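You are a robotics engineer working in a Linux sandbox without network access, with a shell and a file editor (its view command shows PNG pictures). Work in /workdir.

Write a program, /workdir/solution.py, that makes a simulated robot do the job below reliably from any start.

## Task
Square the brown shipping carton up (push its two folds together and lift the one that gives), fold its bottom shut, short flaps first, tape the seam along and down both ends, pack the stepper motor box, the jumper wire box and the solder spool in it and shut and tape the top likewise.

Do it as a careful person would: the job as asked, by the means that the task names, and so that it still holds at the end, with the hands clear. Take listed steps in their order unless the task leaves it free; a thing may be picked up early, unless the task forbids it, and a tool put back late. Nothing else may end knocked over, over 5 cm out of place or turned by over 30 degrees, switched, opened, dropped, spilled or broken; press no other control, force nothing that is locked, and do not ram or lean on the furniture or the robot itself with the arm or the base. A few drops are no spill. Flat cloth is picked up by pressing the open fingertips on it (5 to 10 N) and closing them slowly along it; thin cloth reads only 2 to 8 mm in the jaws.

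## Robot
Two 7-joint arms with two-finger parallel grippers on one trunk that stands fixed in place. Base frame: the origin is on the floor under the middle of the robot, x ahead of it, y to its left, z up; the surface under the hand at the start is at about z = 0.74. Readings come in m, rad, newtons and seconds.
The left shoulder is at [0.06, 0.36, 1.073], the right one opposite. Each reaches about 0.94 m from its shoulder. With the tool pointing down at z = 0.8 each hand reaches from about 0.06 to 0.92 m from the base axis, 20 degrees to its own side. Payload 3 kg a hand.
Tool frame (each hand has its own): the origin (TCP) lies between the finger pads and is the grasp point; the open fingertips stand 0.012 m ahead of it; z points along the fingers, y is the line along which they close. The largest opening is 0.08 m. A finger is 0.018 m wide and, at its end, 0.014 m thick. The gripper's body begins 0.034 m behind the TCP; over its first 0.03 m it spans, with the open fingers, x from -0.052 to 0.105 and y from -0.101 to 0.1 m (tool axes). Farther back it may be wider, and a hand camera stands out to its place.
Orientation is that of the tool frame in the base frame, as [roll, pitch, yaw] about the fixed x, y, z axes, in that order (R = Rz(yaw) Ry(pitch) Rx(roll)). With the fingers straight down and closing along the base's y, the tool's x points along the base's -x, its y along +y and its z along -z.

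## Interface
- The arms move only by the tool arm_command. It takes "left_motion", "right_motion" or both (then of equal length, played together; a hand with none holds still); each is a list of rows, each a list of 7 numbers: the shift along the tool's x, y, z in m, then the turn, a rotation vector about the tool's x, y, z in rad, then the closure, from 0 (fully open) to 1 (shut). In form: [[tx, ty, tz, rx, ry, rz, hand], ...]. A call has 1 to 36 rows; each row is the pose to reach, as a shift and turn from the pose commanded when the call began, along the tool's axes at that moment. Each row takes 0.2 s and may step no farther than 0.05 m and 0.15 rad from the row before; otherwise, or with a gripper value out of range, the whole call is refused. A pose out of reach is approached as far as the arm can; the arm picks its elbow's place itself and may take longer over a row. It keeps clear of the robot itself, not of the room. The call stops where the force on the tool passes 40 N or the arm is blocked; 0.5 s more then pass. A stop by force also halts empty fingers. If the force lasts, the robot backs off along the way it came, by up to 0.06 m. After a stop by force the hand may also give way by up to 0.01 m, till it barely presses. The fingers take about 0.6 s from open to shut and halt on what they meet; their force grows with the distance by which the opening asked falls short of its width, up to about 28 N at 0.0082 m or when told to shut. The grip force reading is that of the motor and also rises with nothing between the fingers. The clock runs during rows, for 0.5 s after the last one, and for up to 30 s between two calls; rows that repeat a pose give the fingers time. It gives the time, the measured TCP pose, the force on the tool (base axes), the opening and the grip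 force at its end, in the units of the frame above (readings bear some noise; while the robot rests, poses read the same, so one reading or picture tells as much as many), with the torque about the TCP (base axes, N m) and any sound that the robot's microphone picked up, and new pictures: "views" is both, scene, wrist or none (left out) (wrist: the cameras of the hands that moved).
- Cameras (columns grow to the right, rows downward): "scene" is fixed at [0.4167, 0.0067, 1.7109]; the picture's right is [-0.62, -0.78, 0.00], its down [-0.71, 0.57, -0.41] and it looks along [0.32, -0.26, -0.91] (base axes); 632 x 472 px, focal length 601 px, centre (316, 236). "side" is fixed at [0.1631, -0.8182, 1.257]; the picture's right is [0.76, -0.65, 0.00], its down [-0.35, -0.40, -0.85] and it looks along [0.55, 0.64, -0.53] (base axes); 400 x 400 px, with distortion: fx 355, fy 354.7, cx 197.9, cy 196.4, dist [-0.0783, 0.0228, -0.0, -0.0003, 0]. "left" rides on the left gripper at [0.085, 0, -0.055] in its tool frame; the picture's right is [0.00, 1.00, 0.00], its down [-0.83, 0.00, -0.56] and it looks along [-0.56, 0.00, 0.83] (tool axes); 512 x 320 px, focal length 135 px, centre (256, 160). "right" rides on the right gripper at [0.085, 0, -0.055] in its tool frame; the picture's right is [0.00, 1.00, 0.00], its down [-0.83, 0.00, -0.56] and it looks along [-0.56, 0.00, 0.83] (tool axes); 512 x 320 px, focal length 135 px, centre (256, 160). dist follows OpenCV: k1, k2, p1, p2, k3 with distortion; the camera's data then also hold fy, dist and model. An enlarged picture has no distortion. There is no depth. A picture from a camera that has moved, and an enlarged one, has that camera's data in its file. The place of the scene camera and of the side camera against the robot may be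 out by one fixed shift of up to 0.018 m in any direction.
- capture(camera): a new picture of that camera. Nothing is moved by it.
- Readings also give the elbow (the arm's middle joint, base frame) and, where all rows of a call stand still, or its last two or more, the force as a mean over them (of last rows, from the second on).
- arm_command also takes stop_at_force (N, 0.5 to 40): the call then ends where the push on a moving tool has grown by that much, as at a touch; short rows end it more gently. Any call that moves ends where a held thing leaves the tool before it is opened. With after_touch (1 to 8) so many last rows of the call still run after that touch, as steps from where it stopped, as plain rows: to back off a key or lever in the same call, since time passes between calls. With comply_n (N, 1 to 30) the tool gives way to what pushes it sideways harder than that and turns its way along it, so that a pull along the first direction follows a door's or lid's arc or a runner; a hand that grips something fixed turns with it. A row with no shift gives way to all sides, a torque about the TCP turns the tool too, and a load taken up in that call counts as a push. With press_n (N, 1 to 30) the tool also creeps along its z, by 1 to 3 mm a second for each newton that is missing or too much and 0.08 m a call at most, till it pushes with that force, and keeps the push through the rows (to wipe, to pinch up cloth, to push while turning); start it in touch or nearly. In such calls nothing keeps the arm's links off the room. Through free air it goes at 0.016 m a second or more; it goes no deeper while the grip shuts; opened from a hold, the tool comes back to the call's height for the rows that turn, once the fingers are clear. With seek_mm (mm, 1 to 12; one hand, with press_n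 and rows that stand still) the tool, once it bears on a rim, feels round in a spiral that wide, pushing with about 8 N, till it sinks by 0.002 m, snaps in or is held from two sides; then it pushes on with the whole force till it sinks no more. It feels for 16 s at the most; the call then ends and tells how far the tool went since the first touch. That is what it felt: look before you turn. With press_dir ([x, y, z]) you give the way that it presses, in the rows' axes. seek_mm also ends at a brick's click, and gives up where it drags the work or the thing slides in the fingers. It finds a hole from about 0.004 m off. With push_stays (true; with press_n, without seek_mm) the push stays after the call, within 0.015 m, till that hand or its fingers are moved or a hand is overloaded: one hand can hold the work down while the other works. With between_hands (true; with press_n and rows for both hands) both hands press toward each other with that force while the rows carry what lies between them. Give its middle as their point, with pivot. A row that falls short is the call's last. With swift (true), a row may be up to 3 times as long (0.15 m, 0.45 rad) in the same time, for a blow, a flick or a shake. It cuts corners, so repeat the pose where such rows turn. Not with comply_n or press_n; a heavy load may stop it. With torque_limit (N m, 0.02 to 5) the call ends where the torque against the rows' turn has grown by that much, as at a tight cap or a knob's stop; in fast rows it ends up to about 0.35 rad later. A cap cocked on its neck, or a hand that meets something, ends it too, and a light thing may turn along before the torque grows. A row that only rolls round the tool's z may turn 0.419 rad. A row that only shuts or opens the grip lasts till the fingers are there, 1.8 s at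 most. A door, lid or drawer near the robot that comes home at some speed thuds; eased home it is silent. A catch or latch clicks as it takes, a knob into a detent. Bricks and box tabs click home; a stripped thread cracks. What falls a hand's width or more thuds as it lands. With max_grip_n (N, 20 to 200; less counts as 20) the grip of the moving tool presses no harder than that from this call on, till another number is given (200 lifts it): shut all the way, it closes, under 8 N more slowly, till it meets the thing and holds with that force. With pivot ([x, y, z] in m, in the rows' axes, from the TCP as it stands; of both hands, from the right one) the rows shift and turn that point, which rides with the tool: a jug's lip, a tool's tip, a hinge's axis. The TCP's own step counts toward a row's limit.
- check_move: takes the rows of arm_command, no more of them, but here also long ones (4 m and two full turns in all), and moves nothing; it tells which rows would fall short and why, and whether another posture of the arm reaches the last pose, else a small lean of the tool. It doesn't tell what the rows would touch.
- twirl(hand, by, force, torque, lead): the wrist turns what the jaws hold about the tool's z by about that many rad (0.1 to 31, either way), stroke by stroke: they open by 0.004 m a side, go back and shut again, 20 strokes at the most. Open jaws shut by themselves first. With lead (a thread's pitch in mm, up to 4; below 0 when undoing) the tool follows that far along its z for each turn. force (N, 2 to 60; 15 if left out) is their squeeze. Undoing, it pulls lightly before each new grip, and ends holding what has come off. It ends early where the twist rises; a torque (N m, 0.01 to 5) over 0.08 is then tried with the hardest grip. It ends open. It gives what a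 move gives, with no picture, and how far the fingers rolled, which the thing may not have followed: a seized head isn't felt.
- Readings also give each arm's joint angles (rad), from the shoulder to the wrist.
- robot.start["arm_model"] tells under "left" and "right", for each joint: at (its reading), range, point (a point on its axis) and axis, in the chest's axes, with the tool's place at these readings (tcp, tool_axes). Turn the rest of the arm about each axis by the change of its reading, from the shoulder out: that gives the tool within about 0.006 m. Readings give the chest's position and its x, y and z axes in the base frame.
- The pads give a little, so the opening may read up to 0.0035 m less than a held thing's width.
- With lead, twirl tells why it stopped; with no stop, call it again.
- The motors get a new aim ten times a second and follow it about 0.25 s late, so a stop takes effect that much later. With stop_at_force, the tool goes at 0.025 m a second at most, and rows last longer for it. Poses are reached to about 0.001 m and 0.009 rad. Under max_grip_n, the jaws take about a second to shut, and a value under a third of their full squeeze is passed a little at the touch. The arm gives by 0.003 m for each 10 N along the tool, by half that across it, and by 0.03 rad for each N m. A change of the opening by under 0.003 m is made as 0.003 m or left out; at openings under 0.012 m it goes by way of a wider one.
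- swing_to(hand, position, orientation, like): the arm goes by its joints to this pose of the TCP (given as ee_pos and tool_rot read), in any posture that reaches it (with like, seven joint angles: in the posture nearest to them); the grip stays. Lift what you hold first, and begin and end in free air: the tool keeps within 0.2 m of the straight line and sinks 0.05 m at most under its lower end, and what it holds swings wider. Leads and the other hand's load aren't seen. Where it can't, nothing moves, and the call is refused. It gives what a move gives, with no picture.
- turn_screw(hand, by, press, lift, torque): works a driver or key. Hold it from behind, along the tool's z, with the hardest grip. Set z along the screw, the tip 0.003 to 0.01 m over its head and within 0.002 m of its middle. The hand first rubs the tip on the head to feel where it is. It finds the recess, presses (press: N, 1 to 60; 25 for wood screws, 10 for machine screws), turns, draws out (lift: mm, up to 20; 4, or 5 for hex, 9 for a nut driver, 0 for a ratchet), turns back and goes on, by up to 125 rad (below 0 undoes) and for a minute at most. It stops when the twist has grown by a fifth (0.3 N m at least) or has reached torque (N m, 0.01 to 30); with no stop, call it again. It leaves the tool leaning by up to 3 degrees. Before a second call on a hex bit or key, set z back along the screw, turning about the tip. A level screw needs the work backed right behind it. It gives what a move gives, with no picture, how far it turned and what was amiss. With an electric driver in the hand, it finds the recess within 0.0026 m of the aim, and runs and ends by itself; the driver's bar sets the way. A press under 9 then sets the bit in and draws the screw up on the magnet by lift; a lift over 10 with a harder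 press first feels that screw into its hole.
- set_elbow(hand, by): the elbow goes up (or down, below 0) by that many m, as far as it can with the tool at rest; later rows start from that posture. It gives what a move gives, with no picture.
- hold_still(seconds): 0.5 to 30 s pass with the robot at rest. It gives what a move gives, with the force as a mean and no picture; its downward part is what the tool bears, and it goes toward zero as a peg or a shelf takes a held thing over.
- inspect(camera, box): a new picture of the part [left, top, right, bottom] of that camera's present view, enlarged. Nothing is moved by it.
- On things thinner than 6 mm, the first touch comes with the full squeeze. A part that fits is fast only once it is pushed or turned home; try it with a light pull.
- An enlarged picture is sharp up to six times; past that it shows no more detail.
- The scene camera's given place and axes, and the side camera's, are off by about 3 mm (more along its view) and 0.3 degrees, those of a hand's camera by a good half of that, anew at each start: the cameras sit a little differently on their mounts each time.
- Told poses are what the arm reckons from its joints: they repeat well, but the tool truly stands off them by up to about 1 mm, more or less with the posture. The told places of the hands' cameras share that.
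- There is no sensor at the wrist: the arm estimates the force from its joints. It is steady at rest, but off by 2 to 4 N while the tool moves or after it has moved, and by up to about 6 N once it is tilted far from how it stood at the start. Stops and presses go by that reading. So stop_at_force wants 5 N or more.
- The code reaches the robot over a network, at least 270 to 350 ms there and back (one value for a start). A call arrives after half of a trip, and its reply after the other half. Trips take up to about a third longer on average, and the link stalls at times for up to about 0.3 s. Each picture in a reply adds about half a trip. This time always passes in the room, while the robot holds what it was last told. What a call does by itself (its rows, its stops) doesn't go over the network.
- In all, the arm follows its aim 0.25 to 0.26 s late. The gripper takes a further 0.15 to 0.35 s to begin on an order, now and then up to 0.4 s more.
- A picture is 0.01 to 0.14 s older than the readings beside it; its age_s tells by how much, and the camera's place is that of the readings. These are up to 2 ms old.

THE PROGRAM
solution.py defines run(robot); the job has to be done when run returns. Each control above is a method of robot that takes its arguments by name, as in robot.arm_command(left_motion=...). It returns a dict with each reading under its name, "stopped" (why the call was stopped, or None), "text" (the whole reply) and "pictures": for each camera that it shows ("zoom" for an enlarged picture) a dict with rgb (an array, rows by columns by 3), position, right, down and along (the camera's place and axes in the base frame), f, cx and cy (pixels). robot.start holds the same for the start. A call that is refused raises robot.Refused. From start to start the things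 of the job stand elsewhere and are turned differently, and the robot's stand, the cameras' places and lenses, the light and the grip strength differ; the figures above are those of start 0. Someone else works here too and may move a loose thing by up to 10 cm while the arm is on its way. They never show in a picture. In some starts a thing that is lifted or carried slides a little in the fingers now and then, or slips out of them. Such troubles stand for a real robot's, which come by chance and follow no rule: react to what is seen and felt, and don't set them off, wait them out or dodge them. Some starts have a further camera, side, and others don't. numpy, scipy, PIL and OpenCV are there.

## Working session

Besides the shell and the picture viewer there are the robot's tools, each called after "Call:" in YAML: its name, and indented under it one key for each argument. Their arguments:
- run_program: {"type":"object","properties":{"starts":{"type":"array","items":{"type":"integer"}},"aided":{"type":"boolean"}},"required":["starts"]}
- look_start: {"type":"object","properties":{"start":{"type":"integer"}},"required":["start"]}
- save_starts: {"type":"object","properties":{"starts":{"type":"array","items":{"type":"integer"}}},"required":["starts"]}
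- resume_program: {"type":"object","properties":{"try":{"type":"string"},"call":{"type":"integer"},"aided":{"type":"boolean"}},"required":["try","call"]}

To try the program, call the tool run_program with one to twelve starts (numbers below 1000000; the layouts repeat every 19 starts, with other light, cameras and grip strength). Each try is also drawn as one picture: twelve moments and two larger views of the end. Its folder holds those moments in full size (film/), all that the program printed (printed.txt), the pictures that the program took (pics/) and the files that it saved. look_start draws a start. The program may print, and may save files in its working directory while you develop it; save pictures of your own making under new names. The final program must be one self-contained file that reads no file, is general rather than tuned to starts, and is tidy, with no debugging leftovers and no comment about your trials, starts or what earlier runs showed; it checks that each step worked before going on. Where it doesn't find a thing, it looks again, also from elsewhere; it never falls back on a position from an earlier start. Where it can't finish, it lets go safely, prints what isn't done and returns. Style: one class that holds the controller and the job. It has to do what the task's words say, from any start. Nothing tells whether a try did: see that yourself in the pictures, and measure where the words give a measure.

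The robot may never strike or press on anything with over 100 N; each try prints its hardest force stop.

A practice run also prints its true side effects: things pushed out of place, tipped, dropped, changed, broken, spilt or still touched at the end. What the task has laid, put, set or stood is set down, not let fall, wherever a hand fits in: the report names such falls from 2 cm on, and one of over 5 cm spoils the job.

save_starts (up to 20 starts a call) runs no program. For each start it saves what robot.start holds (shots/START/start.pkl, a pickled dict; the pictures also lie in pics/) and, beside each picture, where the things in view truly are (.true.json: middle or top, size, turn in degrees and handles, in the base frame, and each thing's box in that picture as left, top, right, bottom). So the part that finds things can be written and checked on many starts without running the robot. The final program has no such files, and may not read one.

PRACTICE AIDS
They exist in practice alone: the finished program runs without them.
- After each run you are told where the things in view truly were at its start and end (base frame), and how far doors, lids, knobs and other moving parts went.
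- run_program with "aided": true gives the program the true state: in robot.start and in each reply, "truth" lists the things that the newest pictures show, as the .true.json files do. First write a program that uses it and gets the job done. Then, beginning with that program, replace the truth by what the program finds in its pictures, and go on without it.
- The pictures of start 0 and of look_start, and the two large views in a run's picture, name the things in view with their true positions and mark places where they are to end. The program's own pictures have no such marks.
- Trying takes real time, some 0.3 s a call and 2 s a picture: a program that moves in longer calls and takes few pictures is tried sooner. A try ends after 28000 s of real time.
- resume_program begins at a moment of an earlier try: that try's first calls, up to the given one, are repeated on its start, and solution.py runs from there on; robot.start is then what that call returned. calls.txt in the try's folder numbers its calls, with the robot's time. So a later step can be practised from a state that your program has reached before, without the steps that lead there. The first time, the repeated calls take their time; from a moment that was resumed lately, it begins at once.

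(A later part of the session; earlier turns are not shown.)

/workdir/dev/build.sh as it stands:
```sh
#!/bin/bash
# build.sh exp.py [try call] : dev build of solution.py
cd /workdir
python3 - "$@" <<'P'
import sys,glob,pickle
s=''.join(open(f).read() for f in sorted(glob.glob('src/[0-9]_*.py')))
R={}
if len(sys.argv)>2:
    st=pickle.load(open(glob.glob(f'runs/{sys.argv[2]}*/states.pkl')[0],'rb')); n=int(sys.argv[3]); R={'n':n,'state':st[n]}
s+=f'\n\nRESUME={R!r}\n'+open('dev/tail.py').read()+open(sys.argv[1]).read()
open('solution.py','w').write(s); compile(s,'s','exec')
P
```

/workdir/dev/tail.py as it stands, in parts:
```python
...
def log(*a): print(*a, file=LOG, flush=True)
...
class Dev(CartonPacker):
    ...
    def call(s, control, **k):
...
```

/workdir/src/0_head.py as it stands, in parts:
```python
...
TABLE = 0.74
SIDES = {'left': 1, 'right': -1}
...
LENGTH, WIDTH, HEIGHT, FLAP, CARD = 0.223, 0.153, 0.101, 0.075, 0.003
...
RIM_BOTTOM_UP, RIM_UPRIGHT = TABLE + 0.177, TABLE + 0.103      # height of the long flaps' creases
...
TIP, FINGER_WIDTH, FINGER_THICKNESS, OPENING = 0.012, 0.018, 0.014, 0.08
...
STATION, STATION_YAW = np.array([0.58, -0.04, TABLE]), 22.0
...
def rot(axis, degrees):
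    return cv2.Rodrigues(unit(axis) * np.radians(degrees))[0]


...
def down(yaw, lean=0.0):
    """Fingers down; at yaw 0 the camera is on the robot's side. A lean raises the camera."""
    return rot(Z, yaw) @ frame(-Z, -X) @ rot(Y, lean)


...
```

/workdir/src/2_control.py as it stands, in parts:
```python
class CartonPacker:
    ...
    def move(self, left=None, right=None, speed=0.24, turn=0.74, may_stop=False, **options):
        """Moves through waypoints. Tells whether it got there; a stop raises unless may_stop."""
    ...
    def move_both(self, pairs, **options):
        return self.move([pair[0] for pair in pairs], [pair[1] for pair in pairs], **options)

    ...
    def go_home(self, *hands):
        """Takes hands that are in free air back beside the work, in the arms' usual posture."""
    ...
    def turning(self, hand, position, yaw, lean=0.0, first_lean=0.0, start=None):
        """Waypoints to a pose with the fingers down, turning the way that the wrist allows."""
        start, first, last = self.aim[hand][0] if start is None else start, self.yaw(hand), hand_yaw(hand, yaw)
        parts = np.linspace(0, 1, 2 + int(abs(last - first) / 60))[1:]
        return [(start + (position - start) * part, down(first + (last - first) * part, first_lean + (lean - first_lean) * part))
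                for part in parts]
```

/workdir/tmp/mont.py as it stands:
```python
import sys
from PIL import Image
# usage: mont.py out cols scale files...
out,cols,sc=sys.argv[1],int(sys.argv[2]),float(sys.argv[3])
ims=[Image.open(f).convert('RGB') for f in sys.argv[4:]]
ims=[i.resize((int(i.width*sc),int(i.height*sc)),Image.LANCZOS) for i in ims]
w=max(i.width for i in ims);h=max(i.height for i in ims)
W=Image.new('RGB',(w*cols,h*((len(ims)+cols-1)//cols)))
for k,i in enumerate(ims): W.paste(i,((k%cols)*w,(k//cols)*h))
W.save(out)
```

Call:
run_program:
  starts: [1,3,4,7]
  aided: true

```text
start 1: the program ran to its end; ended at 673 s after 383 calls; force stops 1, the hardest at 43 N; side effects: none; picture: runs/049_start1/film.png
truly, at the start (base frame, m): stepper motor box middle [0.751, -0.094, 0.764], turned 139.0 degrees; brown shipping carton inside top [0.529, -0.103, 0.818], turned 160.0 degrees; jumper wire box middle [0.696, 0.024, 0.755], turned 73.0 degrees; solder spool middle [0.505, 0.133, 0.755], turned -120.0 degrees; brown shipping carton left top flap middle [0.518, -0.237, 0.748], turned to 0.0 degrees (shut 90.0, open 0.0); brown shipping carton front top flap middle [0.484, -0.229, 0.742], turned to 0.0 degrees (shut 90.0, open 0.0); brown shipping carton left wall middle [0.547, -0.157, 0.748], turned to 2.0 degrees (shut 90.0, open 0.0); brown shipping carton back top flap middle [0.343, -0.178, 0.751], turned to 0.0 degrees (shut 90.0, open 0.0); brown shipping carton back bottom flap middle [0.402, -0.011, 0.751], turned to 0.0 degrees (shut 90.0, open 0.0); brown shipping carton front bottom flap middle [0.543, -0.061, 0.742], turned to 0.0 degrees (shut 90.0, open 0.0); brown shipping carton right top flap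 middle [0.311, -0.163, 0.744], turned to -0.0 degrees (shut 90.0, open 0.0); brown shipping carton left bottom flap middle [0.575, -0.077, 0.748], turned to 0.0 degrees (shut 90.0, open 0.0); brown shipping carton back wall middle [0.372, -0.095, 0.751], turned to 178.0 degrees (shut 90.0, open 0.0); red tape gun middle [0.636, -0.584, 0.769], turned 12.0 degrees; purple resistor block middle [0.612, 0.468, 0.765], turned -90.0 degrees; brown shipping carton right bottom flap middle [0.368, -0.003, 0.744], turned to -0.0 degrees (shut 90.0, open 0.0)
truly, at the end (base frame, m): brown shipping carton middle [0.552, 0.032, 0.792], turned 20.0 degrees; stepper motor box middle [0.74, 0.068, 0.764], turned 135.0 degrees; brown shipping carton inside top [0.579, -0.04, 0.748], turned 20.0 degrees; jumper wire box middle [0.581, -0.033, 0.759], turned -160.0 degrees; solder spool middle [0.572, -0.01, 0.789], turned -129.0 degrees; brown shipping carton front top flap middle [0.541, 0.061, 0.864], turned to -56.0 degrees (shut 90.0, open 0.0); brown shipping carton left top flap middle [0.476, -0.079, 0.877], turned to 0.0 degrees (shut 90.0, open 0.0); brown shipping carton back top flap middle [0.62, -0.141, 0.864], turned to -56.0 degrees (shut 90.0, open 0.0); brown shipping carton left wall middle [0.476, -0.079, 0.792], turned to 88.4 degrees (shut 90.0, open 0.0); brown shipping carton back wall middle [0.609, -0.111, 0.792], turned to 91.6 degrees (shut 90.0, open 0.0); brown shipping carton right top flap middle [0.685, 0.0, 0.877], turned to -0.0 degrees (shut 90.0, open 0.0); purple resistor block middle [0.612, 0.468, 0.765], turned -90.0 degrees; brown shipping carton left bottom flap middle [0.511, -0.064, 0.746], turned to 90.0 degrees (shut 90.0, open 0.0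); brown shipping carton front bottom flap middle [0.565, -0.004, 0.742], turned to 90.3 degrees (shut 90.0, open 0.0); transistor block middle [0.612, 0.52, 0.766], turned -90.0 degrees; blue resistor block middle [0.682, 0.468, 0.765], turned -90.0 degrees
truly, parts that move: brown shipping carton left top flap turns from 90 (shut) to 0 (open) degrees: 0 at the start, 0 to 0 on the way, 0 at the end; brown shipping carton front top flap turns from 90 (shut) to 0 (open) degrees: 0 at the start, -110 to 5.4 on the way, -56 at the end; brown shipping carton left wall turns from 90 (shut) to 0 (open) degrees: 2 at the start, 2 to 131.2 on the way, 88.4 at the end; brown shipping carton back top flap turns from 90 (shut) to 0 (open) degrees: 0 at the start, -110 to 1.9 on the way, -56 at the end; brown shipping carton back bottom flap turns from 90 (shut) to 0 (open) degrees: 0 at the start, -2.8 to 90.4 on the way, 90.2 at the end; brown shipping carton front bottom flap turns from 90 (shut) to 0 (open) degrees: 0 at the start, -1.4 to 90.4 on the way, 90.3 at the end; brown shipping carton right top flap turns from 90 (shut) to 0 (open) degrees: -0 at the start, -0.1 to -0 on the way, -0 at the end; brown shipping carton left bottom flap turns from 90 (shut) to 0 (open) degrees: 0 at the start, -7.2 to 159.1 on the way, 90 at the end

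start 3: the program ran to its end; ended at 727 s after 392 calls; force stops 0; side effects: none; picture: runs/049_start3/film.png
truly, at the start (base frame, m): brown shipping carton middle [0.566, -0.166, 0.742], turned -85.0 degrees; stepper motor box middle [0.548, 0.082, 0.764], turned -117.0 degrees; brown shipping carton inside top [0.521, -0.17, 0.818], turned -85.0 degrees; jumper wire box middle [0.809, 0.116, 0.755], turned 179.0 degrees; solder spool middle [0.716, -0.063, 0.755], turned 126.0 degrees; brown shipping carton back bottom flap middle [0.489, -0.323, 0.751], turned to 0.0 degrees (shut 90.0, open 0.0); brown shipping carton right bottom flap middle [0.496, -0.358, 0.744], turned to -0.0 degrees (shut 90.0, open 0.0); brown shipping carton back wall middle [0.578, -0.316, 0.751], turned to 178.0 degrees (shut 90.0, open 0.0); brown shipping carton right wall middle [0.581, -0.351, 0.744], turned to 2.0 degrees (shut 90.0, open 0.0); purple resistor block middle [0.612, 0.368, 0.765], turned -90.0 degrees; brown shipping carton right top flap middle [0.665, -0.344, 0.744], turned to -0.0 degrees (shut 90.0, open 0.0); brown shipping carton back top flap middle [0.666, -0.309, 0.751], turned to 0.0 degrees (shut 90.0, open 0.0); blue resistor block middle [0.682, 0.368, 0.765], turned -90.0 degrees; transistor block middle [0.612, 0.42, 0.766], turned -90.0 degrees; brown shipping carton front bottom flap middle [0.477, -0.174, 0.742], turned to 0.0 degrees (shut 90.0, open 0.0); capacitor block middle [0.682, 0.42, 0.766], turned -90.0 degrees
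truly, at the end (base frame, m): brown shipping carton middle [0.553, 0.027, 0.866], turned -157.0 degrees; stepper motor box middle [0.739, 0.07, 0.764], turned 135.0 degrees; brown shipping carton inside top [0.583, -0.044, 0.911], turned -157.0 degrees; jumper wire box middle [0.779, 0.202, 0.755], turned 90.0 degrees; solder spool middle [0.682, 0.211, 0.755], turned -98.0 degrees; brown shipping carton left bottom flap middle [0.686, -0.001, 0.951], turned to -0.3 degrees (shut 90.0, open 0.0); brown shipping carton right bottom flap middle [0.479, -0.087, 0.951], turned to -0.0 degrees (shut 90.0, open 0.0); brown shipping carton front bottom flap middle [0.554, 0.027, 0.955], turned to 0.2 degrees (shut 90.0, open 0.0); brown shipping carton back bottom flap middle [0.611, -0.115, 0.955], turned to 0.0 degrees (shut 90.0, open 0.0); brown shipping carton left wall middle [0.686, -0.001, 0.866], turned to 89.3 degrees (shut 90.0, open 0.0); brown shipping carton right wall middle [0.479, -0.088, 0.866], turned to 89.3 degrees (shut 90.0, open 0.0); brown shipping carton back wall middle [0.611, -0.115, 0.866], turned to 90.7 degrees (shut 90.0, open 0.0); brown shipping carton left top flap middle [0.686, -0.001, 0.782], turned to -0.0 degrees (shut 90.0, open 0.0); brown shipping carton right top flap middle [0.479, -0.087, 0.782], turned to 0.0 degrees (shut 90.0, open 0.0); brown shipping carton front top flap middle [0.554, 0.026, 0.778], turned to 0.8 degrees (shut 90.0, open 0.0); brown shipping carton back top flap middle [0.611, -0.115, 0.778], turned to 0.9 degrees (shut 90.0, open 0.0)
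truly, parts that move: brown shipping carton back bottom flap turns from 90 (shut) to 0 (open) degrees: 0 at the start, 0 to 0 on the way, 0 at the end; brown shipping carton right bottom flap turns from 90 (shut) to 0 (open) degrees: -0 at the start, -0.3 to 0.4 on the way, -0 at the end; brown shipping carton back wall turns from 90 (shut) to 0 (open) degrees: 178 at the start, 49 to 178 on the way, 90.7 at the end; brown shipping carton right wall turns from 90 (shut) to 0 (open) degrees: 2 at the start, 2 to 131 on the way, 89.3 at the end; brown shipping carton right top flap turns from 90 (shut) to 0 (open) degrees: -0 at the start, -0 to -0 on the way, 0 at the end; brown shipping carton back top flap turns from 90 (shut) to 0 (open) degrees: 0 at the start, 0 to 0.9 on the way, 0.9 at the end; brown shipping carton front bottom flap turns from 90 (shut) to 0 (open) degrees: 0 at the start, 0 to 0.2 on the way, 0.2 at the end; brown shipping carton left bottom flap turns from 90 (shut) to 0 (open) degrees: 0 at the start, -0.4 to 0.5 on the way, -0.3 at the end

start 4: the program ran to its end; ended at 1900 s after 1003 calls; force stops 2, the hardest at 45 N; side effects: spares carton back bottom is still touched; spares carton front bottom is still touched; picture: runs/049_start4/film.png
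truly, at the start (base frame, m): stepper motor box middle [0.614, -0.011, 0.764], turned 23.0 degrees; brown shipping carton inside top [0.509, -0.232, 0.818], turned -142.0 degrees; jumper wire box middle [0.736, -0.026, 0.755], turned 52.0 degrees; solder spool middle [0.616, 0.077, 0.755], turned -127.0 degrees; brown shipping carton front top flap middle [0.592, -0.337, 0.742], turned to 0.0 degrees (shut 90.0, open 0.0); brown shipping carton left top flap middle [0.617, -0.312, 0.748], turned to 0.0 degrees (shut 90.0, open 0.0); brown shipping carton back top flap middle [0.474, -0.43, 0.751], turned to 0.0 degrees (shut 90.0, open 0.0); brown shipping carton left wall middle [0.564, -0.245, 0.748], turned to 2.0 degrees (shut 90.0, open 0.0); brown shipping carton back wall middle [0.419, -0.36, 0.751], turned to 178.0 degrees (shut 90.0, open 0.0); brown shipping carton left bottom flap middle [0.512, -0.179, 0.748], turned to 0.0 degrees (shut 90.0, open 0.0); brown shipping carton front bottom flap middle [0.482, -0.197, 0.742], turned to 0.0 degrees (shut 90.0, open 0.0); brown shipping carton back bottom flap middle [0.364, -0.29, 0.751], turned to 0.0 degrees (shut 90.0, open 0.0); brown shipping carton right bottom flap middle [0.339, -0.315, 0.744], turned to -0.0 degrees (shut 90.0, open 0.0); red tape gun middle [0.663, -0.665, 0.769], turned 20.0 degrees; purple resistor block middle [0.612, 0.418, 0.765], turned -90.0 degrees; leaflet middle [0.936, -0.28, 0.873], turned -90.0 degrees
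truly, at the end (base frame, m): brown shipping carton middle [0.523, 0.077, 0.866], turned -162.0 degrees; stepper motor box middle [0.738, 0.068, 0.764], turned -45.0 degrees; brown shipping carton inside top [0.546, 0.004, 0.911], turned -162.0 degrees; jumper wire box middle [0.781, 0.2, 0.755], turned 90.0 degrees; solder spool middle [0.681, 0.21, 0.755], turned 174.0 degrees; brown shipping carton right bottom flap middle [0.475, -0.02, 0.913], turned to 90.0 degrees (shut 90.0, open 0.0); brown shipping carton right wall middle [0.438, -0.031, 0.866], turned to 88.8 degrees (shut 90.0, open 0.0); brown shipping carton back bottom flap middle [0.555, -0.034, 0.917], turned to 90.2 degrees (shut 90.0, open 0.0); brown shipping carton front bottom flap middle [0.534, 0.041, 0.917], turned to 90.3 degrees (shut 90.0, open 0.0); brown shipping carton back wall middle [0.567, -0.07, 0.866], turned to 91.2 degrees (shut 90.0, open 0.0); red tape gun middle [0.666, -0.665, 0.769], turned 21.0 degrees; brown shipping carton left bottom flap middle [0.615, 0.026, 0.913], turned to 90.0 degrees (shut 90.0, open 0.0); brown shipping carton right top flap middle [0.438, -0.03, 0.782], turned to -0.1 degrees (shut 90.0, open 0.0); brown shipping carton back top flap middle [0.566, -0.069, 0.778], turned to 1.4 degrees (shut 90.0, open 0.0); brown shipping carton left wall middle [0.651, 0.037, 0.866], turned to 88.8 degrees (shut 90.0, open 0.0); brown shipping carton left top flap middle [0.651, 0.037, 0.782], turned to 0.1 degrees (shut 90.0, open 0.0)
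truly, parts that move: brown shipping carton front top flap turns from 90 (shut) to 0 (open) degrees: 0 at the start, 0 to 4.7 on the way, 1.9 at the end; brown shipping carton left top flap turns from 90 (shut) to 0 (open) degrees: 0 at the start, 0 to 0.1 on the way, 0.1 at the end; brown shipping carton back top flap turns from 90 (shut) to 0 (open) degrees: 0 at the start, -2.2 to 2.1 on the way, 1.4 at the end; brown shipping carton left wall turns from 90 (shut) to 0 (open) degrees: 2 at the start, 2 to 131.4 on the way, 88.8 at the end; brown shipping carton back wall turns from 90 (shut) to 0 (open) degrees: 178 at the start, 48.6 to 178 on the way, 91.2 at the end; brown shipping carton left bottom flap turns from 90 (shut) to 0 (open) degrees: 0 at the start, -13.5 to 157.2 on the way, 90 at the end; brown shipping carton front bottom flap turns from 90 (shut) to 0 (open) degrees: 0 at the start, -1.5 to 90.3 on the way, 90.3 at the end; brown shipping carton back bottom flap turns from 90 (shut) to 0 (open) degrees: 0 at the start, -5.5 to 90.3 on the way, 90.2 at the end

start 7: the program ran to its end; ended at 303 s after 164 calls; force stops 0; side effects: none; picture: runs/049_start7/film.png
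truly, at the start (base frame, m): stepper motor box middle [0.702, 0.068, 0.764], turned -51.0 degrees; brown shipping carton inside top [0.697, -0.068, 0.818], turned -153.0 degrees; jumper wire box middle [0.709, 0.192, 0.755], turned 134.0 degrees; solder spool middle [0.86, 0.143, 0.755], turned 130.0 degrees; brown shipping carton back wall middle [0.583, -0.176, 0.751], turned to 178.0 degrees (shut 90.0, open 0.0); brown shipping carton back top flap middle [0.623, -0.255, 0.751], turned to 0.0 degrees (shut 90.0, open 0.0); brown shipping carton back bottom flap middle [0.543, -0.096, 0.751], turned to 0.0 degrees (shut 90.0, open 0.0); brown shipping carton right bottom flap middle [0.514, -0.116, 0.744], turned to -0.0 degrees (shut 90.0, open 0.0); brown shipping carton front top flap middle [0.757, -0.187, 0.742], turned to 0.0 degrees (shut 90.0, open 0.0); brown shipping carton left wall middle [0.748, -0.092, 0.748], turned to 2.0 degrees (shut 90.0, open 0.0); brown shipping carton front bottom flap middle [0.677, -0.029, 0.742], turned to 0.0 degrees (shut 90.0, open 0.0); brown shipping carton left top flap middle [0.787, -0.168, 0.748], turned to 0.0 degrees (shut 90.0, open 0.0); brown shipping carton left bottom flap middle [0.71, -0.016, 0.748], turned to 0.0 degrees (shut 90.0, open 0.0); purple resistor block middle [0.662, 0.518, 0.765], turned -90.0 degrees; blue resistor block middle [0.732, 0.518, 0.765], turned -90.0 degrees; red tape gun middle [0.739, -0.514, 0.769], turned 13.0 degrees
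truly, at the end (base frame, m): brown shipping carton middle [0.609, 0.034, 0.866], turned -167.0 degrees; stepper motor box middle [0.775, 0.098, 0.764], turned -15.0 degrees; brown shipping carton inside top [0.626, -0.04, 0.911], turned -167.0 degrees; jumper wire box middle [0.709, 0.192, 0.755], turned 134.0 degrees; solder spool middle [0.86, 0.143, 0.755], turned 130.0 degrees; brown shipping carton left bottom flap middle [0.71, -0.022, 0.94], turned to 45.4 degrees (shut 90.0, open 0.0); brown shipping carton right bottom flap middle [0.545, -0.059, 0.94], turned to 44.8 degrees (shut 90.0, open 0.0); brown shipping carton front bottom flap middle [0.609, 0.035, 0.955], turned to -1.2 degrees (shut 90.0, open 0.0); brown shipping carton back bottom flap middle [0.646, -0.115, 0.955], turned to -0.5 degrees (shut 90.0, open 0.0); brown shipping carton left wall middle [0.736, -0.015, 0.866], turned to 90.8 degrees (shut 90.0, open 0.0); brown shipping carton right wall middle [0.518, -0.065, 0.866], turned to 90.8 degrees (shut 90.0, open 0.0); brown shipping carton back wall middle [0.646, -0.115, 0.866], turned to 89.2 degrees (shut 90.0, open 0.0); brown shipping carton right top flap middle [0.518, -0.065, 0.782], turned to -0.0 degrees (shut 90.0, open 0.0); brown shipping carton left top flap middle [0.736, -0.015, 0.782], turned to -0.0 degrees (shut 90.0, open 0.0); brown shipping carton front top flap middle [0.609, 0.034, 0.778], turned to 0.4 degrees (shut 90.0, open 0.0); brown shipping carton back top flap middle [0.645, -0.112, 0.778], turned to 4.0 degrees (shut 90.0, open 0.0)
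truly, parts that move: brown shipping carton back wall turns from 90 (shut) to 0 (open) degrees: 178 at the start, 48.8 to 178 on the way, 89.2 at the end; brown shipping carton back top flap turns from 90 (shut) to 0 (open) degrees: 0 at the start, 0 to 4.7 on the way, 4 at the end; brown shipping carton back bottom flap turns from 90 (shut) to 0 (open) degrees: 0 at the start, -0.5 to 0 on the way, -0.5 at the end; brown shipping carton right bottom flap turns from 90 (shut) to 0 (open) degrees: -0 at the start, -0.1 to 79.8 on the way, 44.8 at the end; brown shipping carton front top flap turns from 90 (shut) to 0 (open) degrees: 0 at the start, -3.9 to 1.3 on the way, 0.4 at the end; brown shipping carton left wall turns from 90 (shut) to 0 (open) degrees: 2 at the start, 2 to 131.2 on the way, 90.8 at the end; brown shipping carton front bottom flap turns from 90 (shut) to 0 (open) degrees: 0 at the start, -5.7 to 0.2 on the way, -1.2 at the end; brown shipping carton left top flap turns from 90 (shut) to 0 (open) degrees: 0 at the start, 0 to 0 on the way, -0 at the end
```

```bash
cd /workdir; python3 dev/brief.py 049_start1 | cut -c1-210 | head -40
```

```text
##### 049_start1
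[0]@6 t4
   m77 loca l q91 (0.735,0.069,-315) d5 stepper  err(-5,1,0.3) [1]@121 t212 [2]@137 t239
   m142 conf lr q78 (0.580,-0.041,90,1,1,1) d2 standing err(1,-1,0.1) T bw:90 [3]@152 t268
!! Starting over, since a move was cut short (stopped in row 7 (left hand): the force on the tool passed its limit at 43 N (the readings are from after the stop); the com
  #160 t283 fold_short_f |l e[0,0,0] F[3,-2,6] |r e[0,0,0] F[0,-1,1] gap0.0 the left forearm leant on something, up to 23 N stopped in row 7 (left hand): the force on the t
  #161 t287 back_off |l e[-2,-1,-5] F[0,-3,-1] |r e[-1,1,0] F[1,-2,-2] the left forearm leant on something, up to 10 N [4]@178 t320 [5]@192 t343
   s201 scene q0 
   heard rip, rip, ripriprip, rip, rip, riprip, ripsnap [6]@261 t495
   m266 conf lr q97 (0.549,-0.044,23,1,95,98) d12 standing err(-9,-4,-0.6) T bw:92 rbf:92 [7]@286 t538 [8]@299 t562
   m304 loca l q58 (0.736,0.068,-316) d1 stepper  err(-4,0,-1.0)
   s306 scene q65 (0.749,0.074,43) stepper  err(9,6,-2.0)
   m307 loca l q56 (0.737,0.064,59) d16 stepper  err(-3,-4,14.0)
   s308 left q50 (0.698,0.204,181) stepper  err(-42,136,135.7)
   s310 scene q37 (0.754,0.077,22) stepper  err(14,9,-23.4) [9]@330 t611
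   m334 loca l q57 (0.736,0.068,45) d1 stepper  err(-4,-0,-0.4)
   s336 scene q66 (0.596,-0.051,375) stepper  err(-144,-119,-30.2)
   m337 loca l q61 (0.583,-0.039,384) d17 stepper  err(-157,-107,-20.8)
   s338 left q64 (0.595,-0.033,44) stepper  err(-145,-101,-1.0)
   m339 loca l q57 (0.587,-0.030,54) d9 stepper  err(-153,-98,8.8)
   s341 scene q66 (0.596,-0.050,376) stepper  err(-144,-118,-29.1)
   m342 loca l q67 (0.590,-0.050,380) d6 stepper  err(-150,-118,-24.8) [10]@360 t652
   m363 loca l q66 (0.582,-0.041,385) d12 stepper  err(-158,-109,-20.2)
!! Starting over, since the stepper motor box is out of reach.
   m367 loca l q66 (0.582,-0.040,386) d1 stepper  err(-158,-108,-19.1)
!! Starting over, since the stepper motor box is out of reach.
   m371 loca l q65 (0.583,-0.040,387) d1 stepper  err(-157,-108,-17.7)
!! Starting over, since the stepper motor box is out of reach.
   m375 loca l q65 (0.583,-0.040,387) d0 stepper  err(-157,-108,-17.5)
!! Starting over, since the stepper motor box is out of reach.
   m379 loca l q64 (0.583,-0.040,388) d0 stepper  err(-157,-108,-17.0)
!! Starting over, since the stepper motor box is out of reach.
   m383 loca l q64 (0.583,-0.040,388) d0 stepper  err(-157,-108,-17.0)
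!! Starting over, since the stepper motor box is out of reach.
RuntimeError: it failed again and again
```

```bash
cd /workdir; python3 dev/brief.py 049_start3 | cut -c1-190 | head -14; python3 dev/brief.py 049_start7 -a | cut -c1-190 | tail -22
```

```text
##### 049_start3
[0]@6 t5 [1]@119 t198
   m135 loca lr q94 (0.581,-0.032,88,1,-3,-0) d8 standing err~(1,5,-2.3) T  [2]@135 t224
   m137 loca lr q94 (0.581,-0.032,88,1,-3,-1) d0 standing err~(1,5,-2.4) T 
   m140 conf lr q74 (0.579,-0.039,88,1,-3,-1) d6 standing err(-1,0,-2.4) T bw:91
   m153 conf lr q67 (0.583,-0.034,25,10,-2,-2) d4 standing err(3,4,-0.1) T bw:94
   m163 loca lr q93 (0.584,-0.045,25,11,-2,-2) d6 standing err(-1,5,-1.0) T bw:94
   m166 conf lr q67 (0.588,-0.046,25,11,-2,-2) d5 standing err(4,4,-1.0) T bw:94
   m176 loca lr q94 (0.581,-0.040,23,9,-2,-2) d1 standing err(-2,5,-0.4) T bw:91
   m179 conf lr q67 (0.586,-0.041,23,9,-2,-2) d5 standing err(4,4,-0.4) T bw:91
   m189 loca lr q94 (0.583,-0.039,23,6,-2,-3) d3 standing err(0,5,-0.3) T bw:91
   m192 conf lr q67 (0.584,-0.040,23,6,-2,-3) d2 standing err(2,4,-0.3) T bw:91
   m202 loca lr q94 (0.581,-0.039,22,6,-1,-2) d2 standing err(-1,5,-0.1) T bw:90
   m205 conf lr q67 (0.585,-0.040,22,6,-1,-2) d3 standing err(3,4,-0.1) T bw:90
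   m121 loca lr q96 (0.579,-0.040,22,6,4,-0) d1 standing err(-0,-1,-0.2) T bw:90 [3]@121 t204
   m123 loca lr q96 (0.579,-0.039,22,6,3,-0) d0 standing err(-0,-1,-0.2) T bw:90
   m126 conf lr q89 (0.581,-0.036,22,6,3,-0) d4 standing err(1,2,-0.2) T bw:90
!! Starting over, since a move was cut short (stopped in row 4 (right hand): the arm was blocked (hand on something outside); the commanded pose is now the measured one).
  #129 t219 fold_short_f |l e[0,0,0] F[2,-2,3] |r e[0,0,0] F[-3,0,6] gap0.0 the right wrist leant on something, up to 23 N stopped in row 4 (right hand): the arm was blocke
  #130 t222 back_off |l e[-2,-3,0] F[0,0,1] |r e[-1,-1,-3] F[1,0,-1] the left forearm leant on something, up to 15 N
   m135 loca lr q96 (0.632,-0.040,14,1,47,-2) d53 standing err(5,0,0.7) T btf:4 bw:89 lbf:45 rbf:45
!! Starting over, since a move was cut short (a pose is out of reach).
  #136 t235 fold_short_f |l e[0,0,0] F[-2,-1,1] |r e[0,0,0] F[0,-1,0] left hand out of reach, approached as far as the arm can: row 14 (row 14: the arm is stretched; short 
   m142 loca lr q96 (0.632,-0.040,13,1,46,-2) d0 standing err(5,0,0.3) T btf:4 bw:89 lbf:45 rbf:45
!! Starting over, since a move was cut short (a pose is out of reach).
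  #143 t252 fold_short_f |l e[0,0,0] F[1,-1,1] |r e[0,0,0] F[2,-1,1] left hand out of reach, approached as far as the arm can: row 14 (row 14: the arm is stretched; short b
   m149 loca lr q96 (0.632,-0.039,14,1,47,-1) d1 standing err(4,1,0.7) T btf:4 bw:89 lbf:45 rbf:45
!! Starting over, since a move was cut short (a pose is out of reach).
  #150 t269 fold_short_f |l e[0,0,0] F[0,1,0] |r e[0,0,0] F[1,-1,1] left hand out of reach, approached as far as the arm can: row 14 (row 14: the arm is stretched; short by
   m156 loca lr q96 (0.632,-0.039,14,1,47,-1) d0 standing err(4,1,0.9) T btf:4 bw:89 lbf:45 rbf:45
!! Starting over, since a move was cut short (a pose is out of reach).
  #157 t286 fold_short_f |l e[0,0,0] F[0,-1,0] |r e[0,0,0] F[0,-1,1] left hand out of reach, approached as far as the arm can: row 14 (row 14: the arm is stretched; short b
   m163 loca lr q96 (0.632,-0.039,14,1,47,-1) d0 standing err(5,2,0.8) T btf:4 bw:89 lbf:45 rbf:45
!! Starting over, since a move was cut short (a pose is out of reach).
RuntimeError: it failed again and again
  #164 t303 fold_short_f |l e[0,0,0] F[0,-1,1] |r e[0,0,0] F[-1,0,1] left hand out of reach, approached as far as the arm can: row 14 (row 14: the arm is stretched; short b
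```

```bash
cd /workdir; python3 dev/brief.py 049_start4 | cut -c1-170 | head -30; grep -c . runs/049_start4/log.txt; grep -o "heard.*" runs/049_start4/log.txt | head -20 | tr '\n' ';' | cut -c1-600; grep -n "== 5" runs/049_start4/log.txt
```

```text
##### 049_start4
[0]@6 t6
   s8 scene q70 (0.470,-0.316,38) flat car err(-8,-3,-0.2) [1]@110 t183 [2]@126 t210
   m131 conf lr q76 (0.580,-0.039,89,0,2,0) d3 standing err(1,-1,-0.6) T bw:91
   m144 conf lr q75 (0.582,-0.039,24,7,-1,1) d3 standing err(2,0,-0.4) T bw:92
   m157 conf lr q74 (0.583,-0.042,23,7,-1,1) d4 standing err(2,0,0.7) T bw:90 [3]@167 t290
!! Starting over, since a move was cut short (stopped in row 4 (left hand): the force on the tool passed its limit at 44 N (the readings are from after the stop); the com
  #174 t301 fold_short_f |l e[0,0,0] F[1,1,6] |r e[0,0,0] F[0,-1,11] stopped in row 4 (left hand): the force on the tool passed its limit at 44 N (the readings are from a
  #175 t306 carry |l e[0,0,0] F[0,6,26] gap0.0 left hand out of reach, approached as far as the arm can: row 11 (row 11: the arm would meet the other arm; short by 0.0
  #176 t310 back_off |l e[0,0,0] F[1,4,-1] |r e[0,0,0] F[-1,-3,0] right hand out of reach, approached as far as the arm can: row 4 (row 4: the arm would meet the other ar
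!! Starting over, since a move was cut short (stopped in row 11 (right hand): the force on the tool passed its limit at 45 N (the readings are from after the stop); the c
  #186 t329 fold_short_f |l e[0,0,0] F[2,2,3] gap0.0 |r e[0,0,0] F[-2,0,2] stopped in row 11 (right hand): the force on the tool passed its limit at 45 N (the readings ar
   s227 scene q0 
!! Starting over, since the tape gun does not stay straight in the fingers.
!! Starting over, since the tape gun does not stay straight in the fingers.
!! Starting over, since the tape gun does not stay straight in the fingers.
!! Starting over, since the tape gun does not stay straight in the fingers.
!! Starting over, since the tape gun does not stay straight in the fingers.
!! Starting over, since the tape gun does not stay straight in the fingers.
RuntimeError: it failed again and again
924
192:== 5 tape the bottom @218 t386
```

View /workdir/runs/049_start4/film.png

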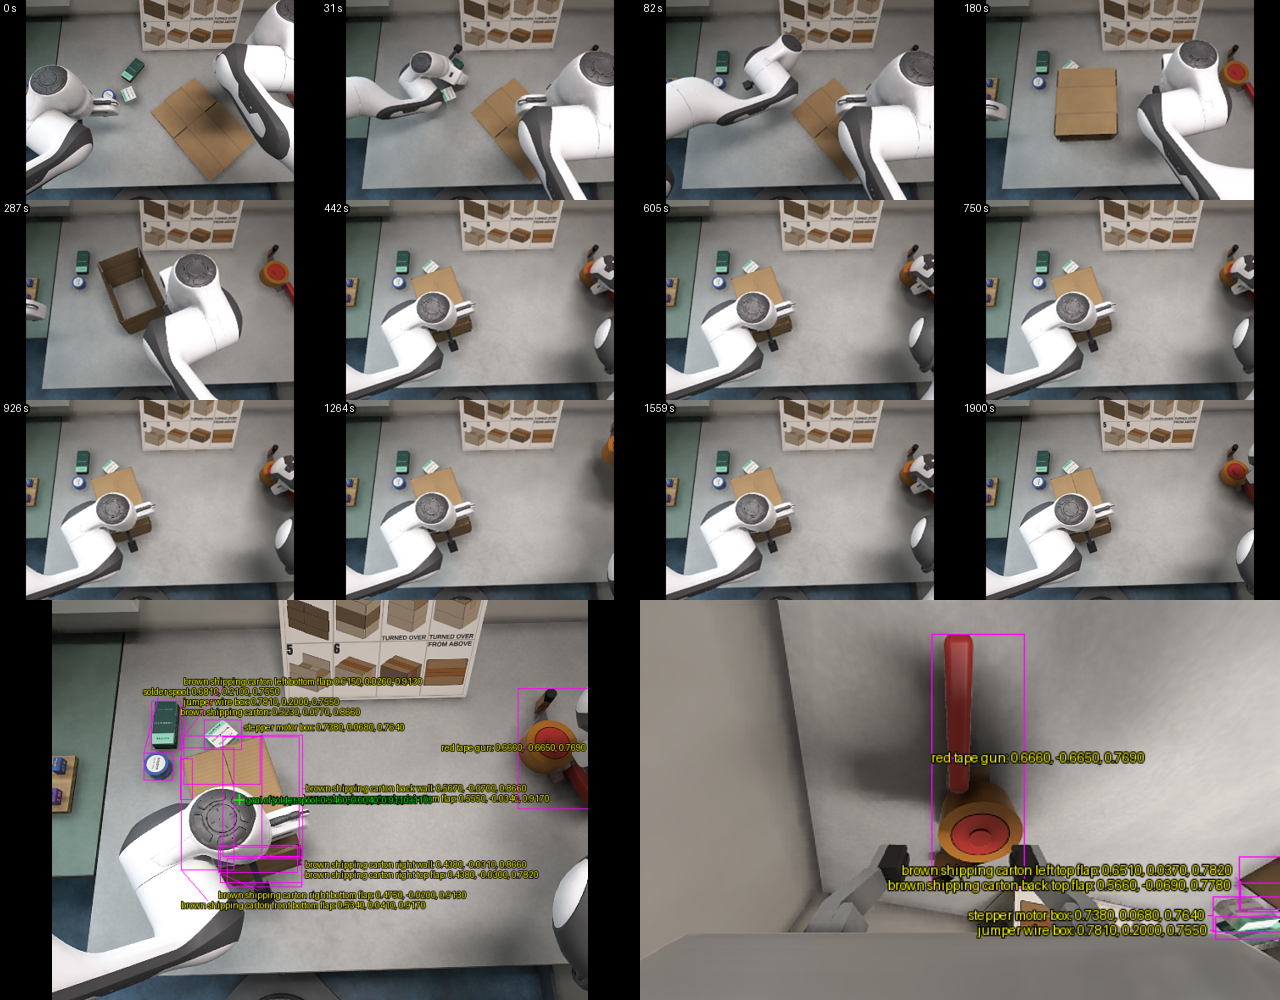

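```bash
cd /workdir; sed -n 193,222p runs/049_start4/log.txt | cut -c1-150; grep -c "left the tool" runs/049_start4/log.txt; grep -E "^(23[0-9]|24[0-9])\b" runs/049_start4/calls.txt | cut -c1-80 | grep -i capt; ls runs/049_start4/pics | grep right.png | head -12 | tr '\n' ' '
```

```text
   m220 loca lr q93 (0.551,0.004,19,1,92,45) d1 standing err(3,3,-0.2) T bbf:45 bw:90 fbf:44 lbf:87 rbf:87
#221 t391 hold_flaps_s |l e[0,1,0] F[0,2,1]
   m223 conf lr q94 (0.552,0.003,19,1,92,45) d1 standing err(4,2,-0.2) T bbf:45 bw:90 fbf:44 lbf:87 rbf:87
#224 t393 hold_flaps_s |l e[-1,1,0] F[-1,0,0]
#225 t396 hold_flaps_s |l e[1,0,5] F[-1,2,13]
#226 t397 locate |r e[0,0,0] F[-1,0,-1]
   s227 scene q0 
   s228 right q90 (0.582,-0.712,20) tape gun
   m229 loca r q91 (0.584,-0.713,21) d2 tape gun
#230 t401 fetch_gun |r e[0,0,0] F[-1,0,-1]
   m231 loca r q91 (0.583,-0.713,20) d0 tape gun err(2,1,0.3)
#232 t403 take_gun |r e[0,0,0] F[-1,0,0]
#233 t405 take_gun |r e[0,1,0] F[-2,1,1] gap22.0
#234 t407 carry |r e[0,0,0] F[0,0,-4] gap22.0
#235 t411 carry |r e[0,-1,0] F[0,-1,-6] gap22.0
#237 t416 carry |r e[0,0,1] F[0,0,-3] gap22.0
#238 t419 carry |r e[0,0,0] F[-1,0,-4] gap22.0
#239 t420 put_gun_back |r e[0,0,0] F[-1,0,0]
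#240 t422 put_gun_back |r e[-1,0,0] F[-2,1,0]
   m241 loca r q91 (0.584,-0.713,21) d1 tape gun err(2,1,-0.4)
#242 t424 fetch_gun |r e[0,0,0] F[-1,0,0]
   m243 loca r q91 (0.584,-0.713,21) d0 tape gun err(2,1,-0.4)
#244 t426 take_gun |r e[0,0,0] F[0,0,0]
#245 t428 take_gun |r e[0,1,0] F[-2,1,2] gap22.0
#246 t430 carry |r e[0,0,0] F[-1,1,-6] gap22.0
#247 t434 carry |r e[0,0,0] F[0,1,-5] gap22.0
#249 t439 carry |r e[0,1,0] F[-1,0,-4] gap22.0
#250 t442 carry |r e[0,0,0] F[-2,2,-4] gap22.0
#251 t444 put_gun_back |r e[0,0,0] F[-1,0,0]
#252 t445 put_gun_back |r e[0,0,0] F[0,0,-1]
0
236 411.4 s capture
248 434.4 s capture
000_right.png 007_right.png 1003_right.png 1015_right.png 1027_right.png 1040_right.png 1052_right.png 1064_right.png 264_right.png 272_right.png 285_right.png 298_right.png 
```

```bash
cd /workdir; ls runs/049_start1/pics | grep right.png | tr '\n' ' '; python3 tmp/mont.py tmp/a.png 2 1 runs/049_start4/pics/272_right.png runs/049_start4/pics/285_right.png $(ls runs/049_start1/pics/2*_right.png | sed -n '2,3p')
```

```text
000_right.png 006_right.png 236_right.png 244_right.png 280_right.png 
```

View /workdir/tmp/a.png

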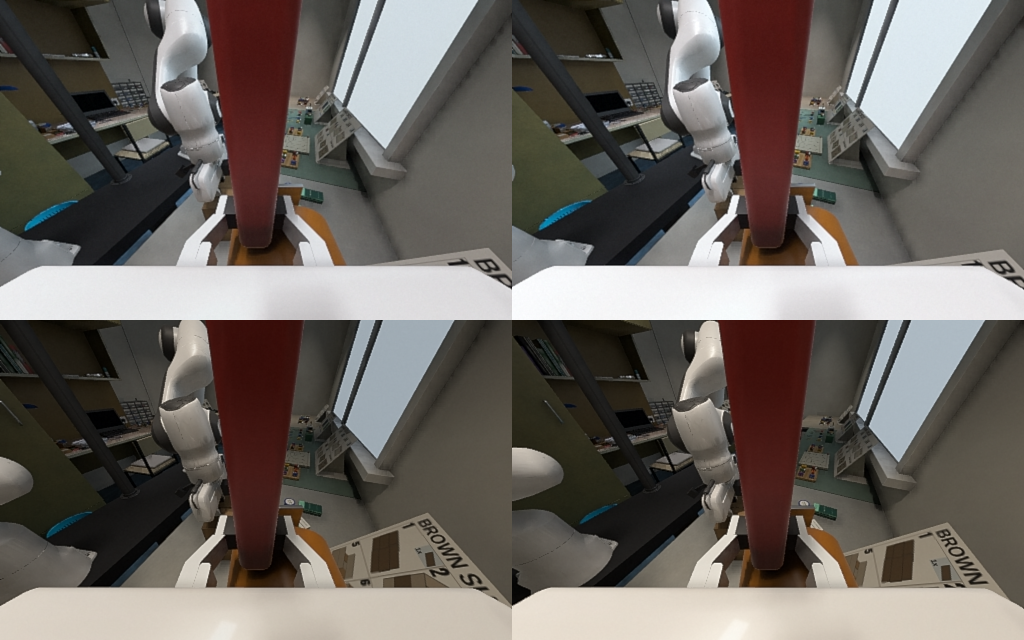

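```bash
cd /workdir; cat > dev/e20.py <<'E'
def main(b):
    b.go_home()
    for d, lat, out in ((-38, 8, 6), (-38, 15, 6), (38, 0, 6), (38, 8, 6), (38, 15, 6), (-90, 0, 3)):
        def hands(inward, height):
            poses = []
            for side in SIDES.values():
                turn = 90 + side * 90 + (52 if d == -38 else -52 if d == 38 else 0)
                tool = rot(Z, 22) @ rot(Y, side * out) @ rot(X, -side * lat) @ down(turn)
                tips = np.array([side * (LENGTH / 2 - inward), side * 0.012 * np.sign(d) * (d != -90), RIM_BOTTOM_UP - TABLE - CARD + height])
                poses.append((STATION + rot(Z, 22) @ tips - tool @ Z * TIP, tool, 1))
            return poses
        turn = 52 if d == -38 else -52 if d == 38 else 0
        b.move(**{h: b.turning(h, p[0], 22 + 90 + SIDES[h] * 90 + turn) for h, p in zip(SIDES, hands(-0.04, 0.14))})
        b.move_both([hands(-0.04, 0.05), hands(0.02, 0)])
        for inward in np.arange(0.03, 0.08, 0.006):
            ok = b.move_both([hands(inward, -0.02)], speed=0.03, may_stop=True)
            if not ok or 'leant' in b.reading['text']: break
        log('RES', d, lat, out, round(inward, 3), np.round(b.reading['left_elbow'], 2), np.round(b.reading['right_elbow'], 2), b.reading['text'].split('\n')[0][:0])
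        b.call('capture', camera='scene')
        b.move_both([hands(-0.04, 0.0)], may_stop=True)
        b.go_home()
E
dev/build.sh dev/e20.py
```

```text
(no output)
```

Call:
run_program:
  starts: [7]
  aided: true

```text
start 7: the program ran to its end; ended at 178 s after 95 calls; force stops 3, the hardest at 49 N; side effects: none; picture: runs/050_start7/film.png
truly, at the start (base frame, m): stepper motor box middle [0.702, 0.068, 0.764], turned -51.0 degrees; brown shipping carton inside top [0.697, -0.068, 0.818], turned -153.0 degrees; jumper wire box middle [0.709, 0.192, 0.755], turned 134.0 degrees; solder spool middle [0.86, 0.143, 0.755], turned 130.0 degrees; brown shipping carton back wall middle [0.583, -0.176, 0.751], turned to 178.0 degrees (shut 90.0, open 0.0); brown shipping carton back top flap middle [0.623, -0.255, 0.751], turned to 0.0 degrees (shut 90.0, open 0.0); brown shipping carton back bottom flap middle [0.543, -0.096, 0.751], turned to 0.0 degrees (shut 90.0, open 0.0); brown shipping carton right bottom flap middle [0.514, -0.116, 0.744], turned to -0.0 degrees (shut 90.0, open 0.0); brown shipping carton front top flap middle [0.757, -0.187, 0.742], turned to 0.0 degrees (shut 90.0, open 0.0); brown shipping carton left wall middle [0.748, -0.092, 0.748], turned to 2.0 degrees (shut 90.0, open 0.0); brown shipping carton front bottom flap middle [0.677, -0.029, 0.742], turned to 0.0 degrees (shut 90.0, open 0.0); brown shipping carton left top flap middle [0.787, -0.168, 0.748], turned to 0.0 degrees (shut 90.0, open 0.0); brown shipping carton left bottom flap middle [0.71, -0.016, 0.748], turned to 0.0 degrees (shut 90.0, open 0.0); purple resistor block middle [0.662, 0.518, 0.765], turned -90.0 degrees; blue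 resistor block middle [0.732, 0.518, 0.765], turned -90.0 degrees; red tape gun middle [0.739, -0.514, 0.769], turned 13.0 degrees
truly, at the end (base frame, m): stepper motor box middle [0.702, 0.068, 0.764], turned -51.0 degrees; brown shipping carton inside top [0.697, -0.068, 0.818], turned -153.0 degrees; jumper wire box middle [0.709, 0.192, 0.755], turned 134.0 degrees; solder spool middle [0.86, 0.143, 0.755], turned 130.0 degrees; brown shipping carton back top flap middle [0.623, -0.255, 0.751], turned to 0.0 degrees (shut 90.0, open 0.0); brown shipping carton back wall middle [0.583, -0.176, 0.751], turned to 178.0 degrees (shut 90.0, open 0.0); brown shipping carton right bottom flap middle [0.514, -0.116, 0.744], turned to -0.0 degrees (shut 90.0, open 0.0); brown shipping carton back bottom flap middle [0.543, -0.096, 0.751], turned to 0.0 degrees (shut 90.0, open 0.0)
truly, parts that move: brown shipping carton back wall turns from 90 (shut) to 0 (open) degrees: 178 at the start, 178 to 178 on the way, 178 at the end; brown shipping carton back top flap turns from 90 (shut) to 0 (open) degrees: 0 at the start, 0 to 0 on the way, 0 at the end; brown shipping carton back bottom flap turns from 90 (shut) to 0 (open) degrees: 0 at the start, 0 to 0 on the way, 0 at the end; brown shipping carton right bottom flap turns from 90 (shut) to 0 (open) degrees: -0 at the start, -0 to -0 on the way, -0 at the end; brown shipping carton front top flap turns from 90 (shut) to 0 (open) degrees: 0 at the start, 0 to 0 on the way, 0 at the end; brown shipping carton left wall turns from 90 (shut) to 0 (open) degrees: 2 at the start, 2 to 2 on the way, 2 at the end; brown shipping carton front bottom flap turns from 90 (shut) to 0 (open) degrees: 0 at the start, 0 to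 0 on the way, 0 at the end; brown shipping carton left top flap turns from 90 (shut) to 0 (open) degrees: 0 at the start, 0 to 0 on the way, 0 at the end
```

```bash
cd /workdir; grep -B1 RES runs/050_start7/log.txt | cut -c1-260; python3 tmp/mont.py tmp/a.png 3 0.63 $(ls runs/050_start7/pics/*_scene.png | tail -6)
```

```text
#13 t20 main |l e[8,9,0] F[16,15,-1] gap0.0 |r e[-3,-5,-1] F[-16,-16,2] gap0.0
RES -38 8 6 0.078 [0.34 0.36 1.24] [ 0.2  -0.28  1.36] 
--
#29 t47 main |l e[3,3,0] F[5,4,0] gap0.0 |r e[-1,-2,0] F[-6,-5,1] gap0.0
RES -38 15 6 0.078 [0.34 0.38 1.23] [ 0.2  -0.28  1.36] 
--
#45 t77 main |l e[13,13,0] F[31,20,-4] gap0.0 |r e[-8,-5,-2] F[-31,-21,3] gap0.0
RES 38 0 6 0.078 [0.36 0.38 1.2 ] [ 0.21 -0.31  1.36] 
--
#61 t108 main |l e[9,7,2] F[27,3,0] gap0.0 |r e[-9,1,-1] F[-26,-5,0] gap0.0
RES 38 8 6 0.078 [0.31 0.31 1.28] [ 0.21 -0.31  1.36] 
--
#76 t137 main |l e[11,10,0] F[34,11,-6] gap0.0 |r e[-12,-2,0] F[-34,-11,7] gap0.0
RES 38 15 6 0.072 [0.3  0.32 1.29] [ 0.2  -0.31  1.37] 
--
#89 t167 main |l e[1,1,0] F[0,-1,0] gap0.0 |r e[0,0,0] F[0,0,0] gap0.0
RES -90 0 3 0.06 [0.38 0.38 1.14] [ 0.2  -0.3   1.36] 
```

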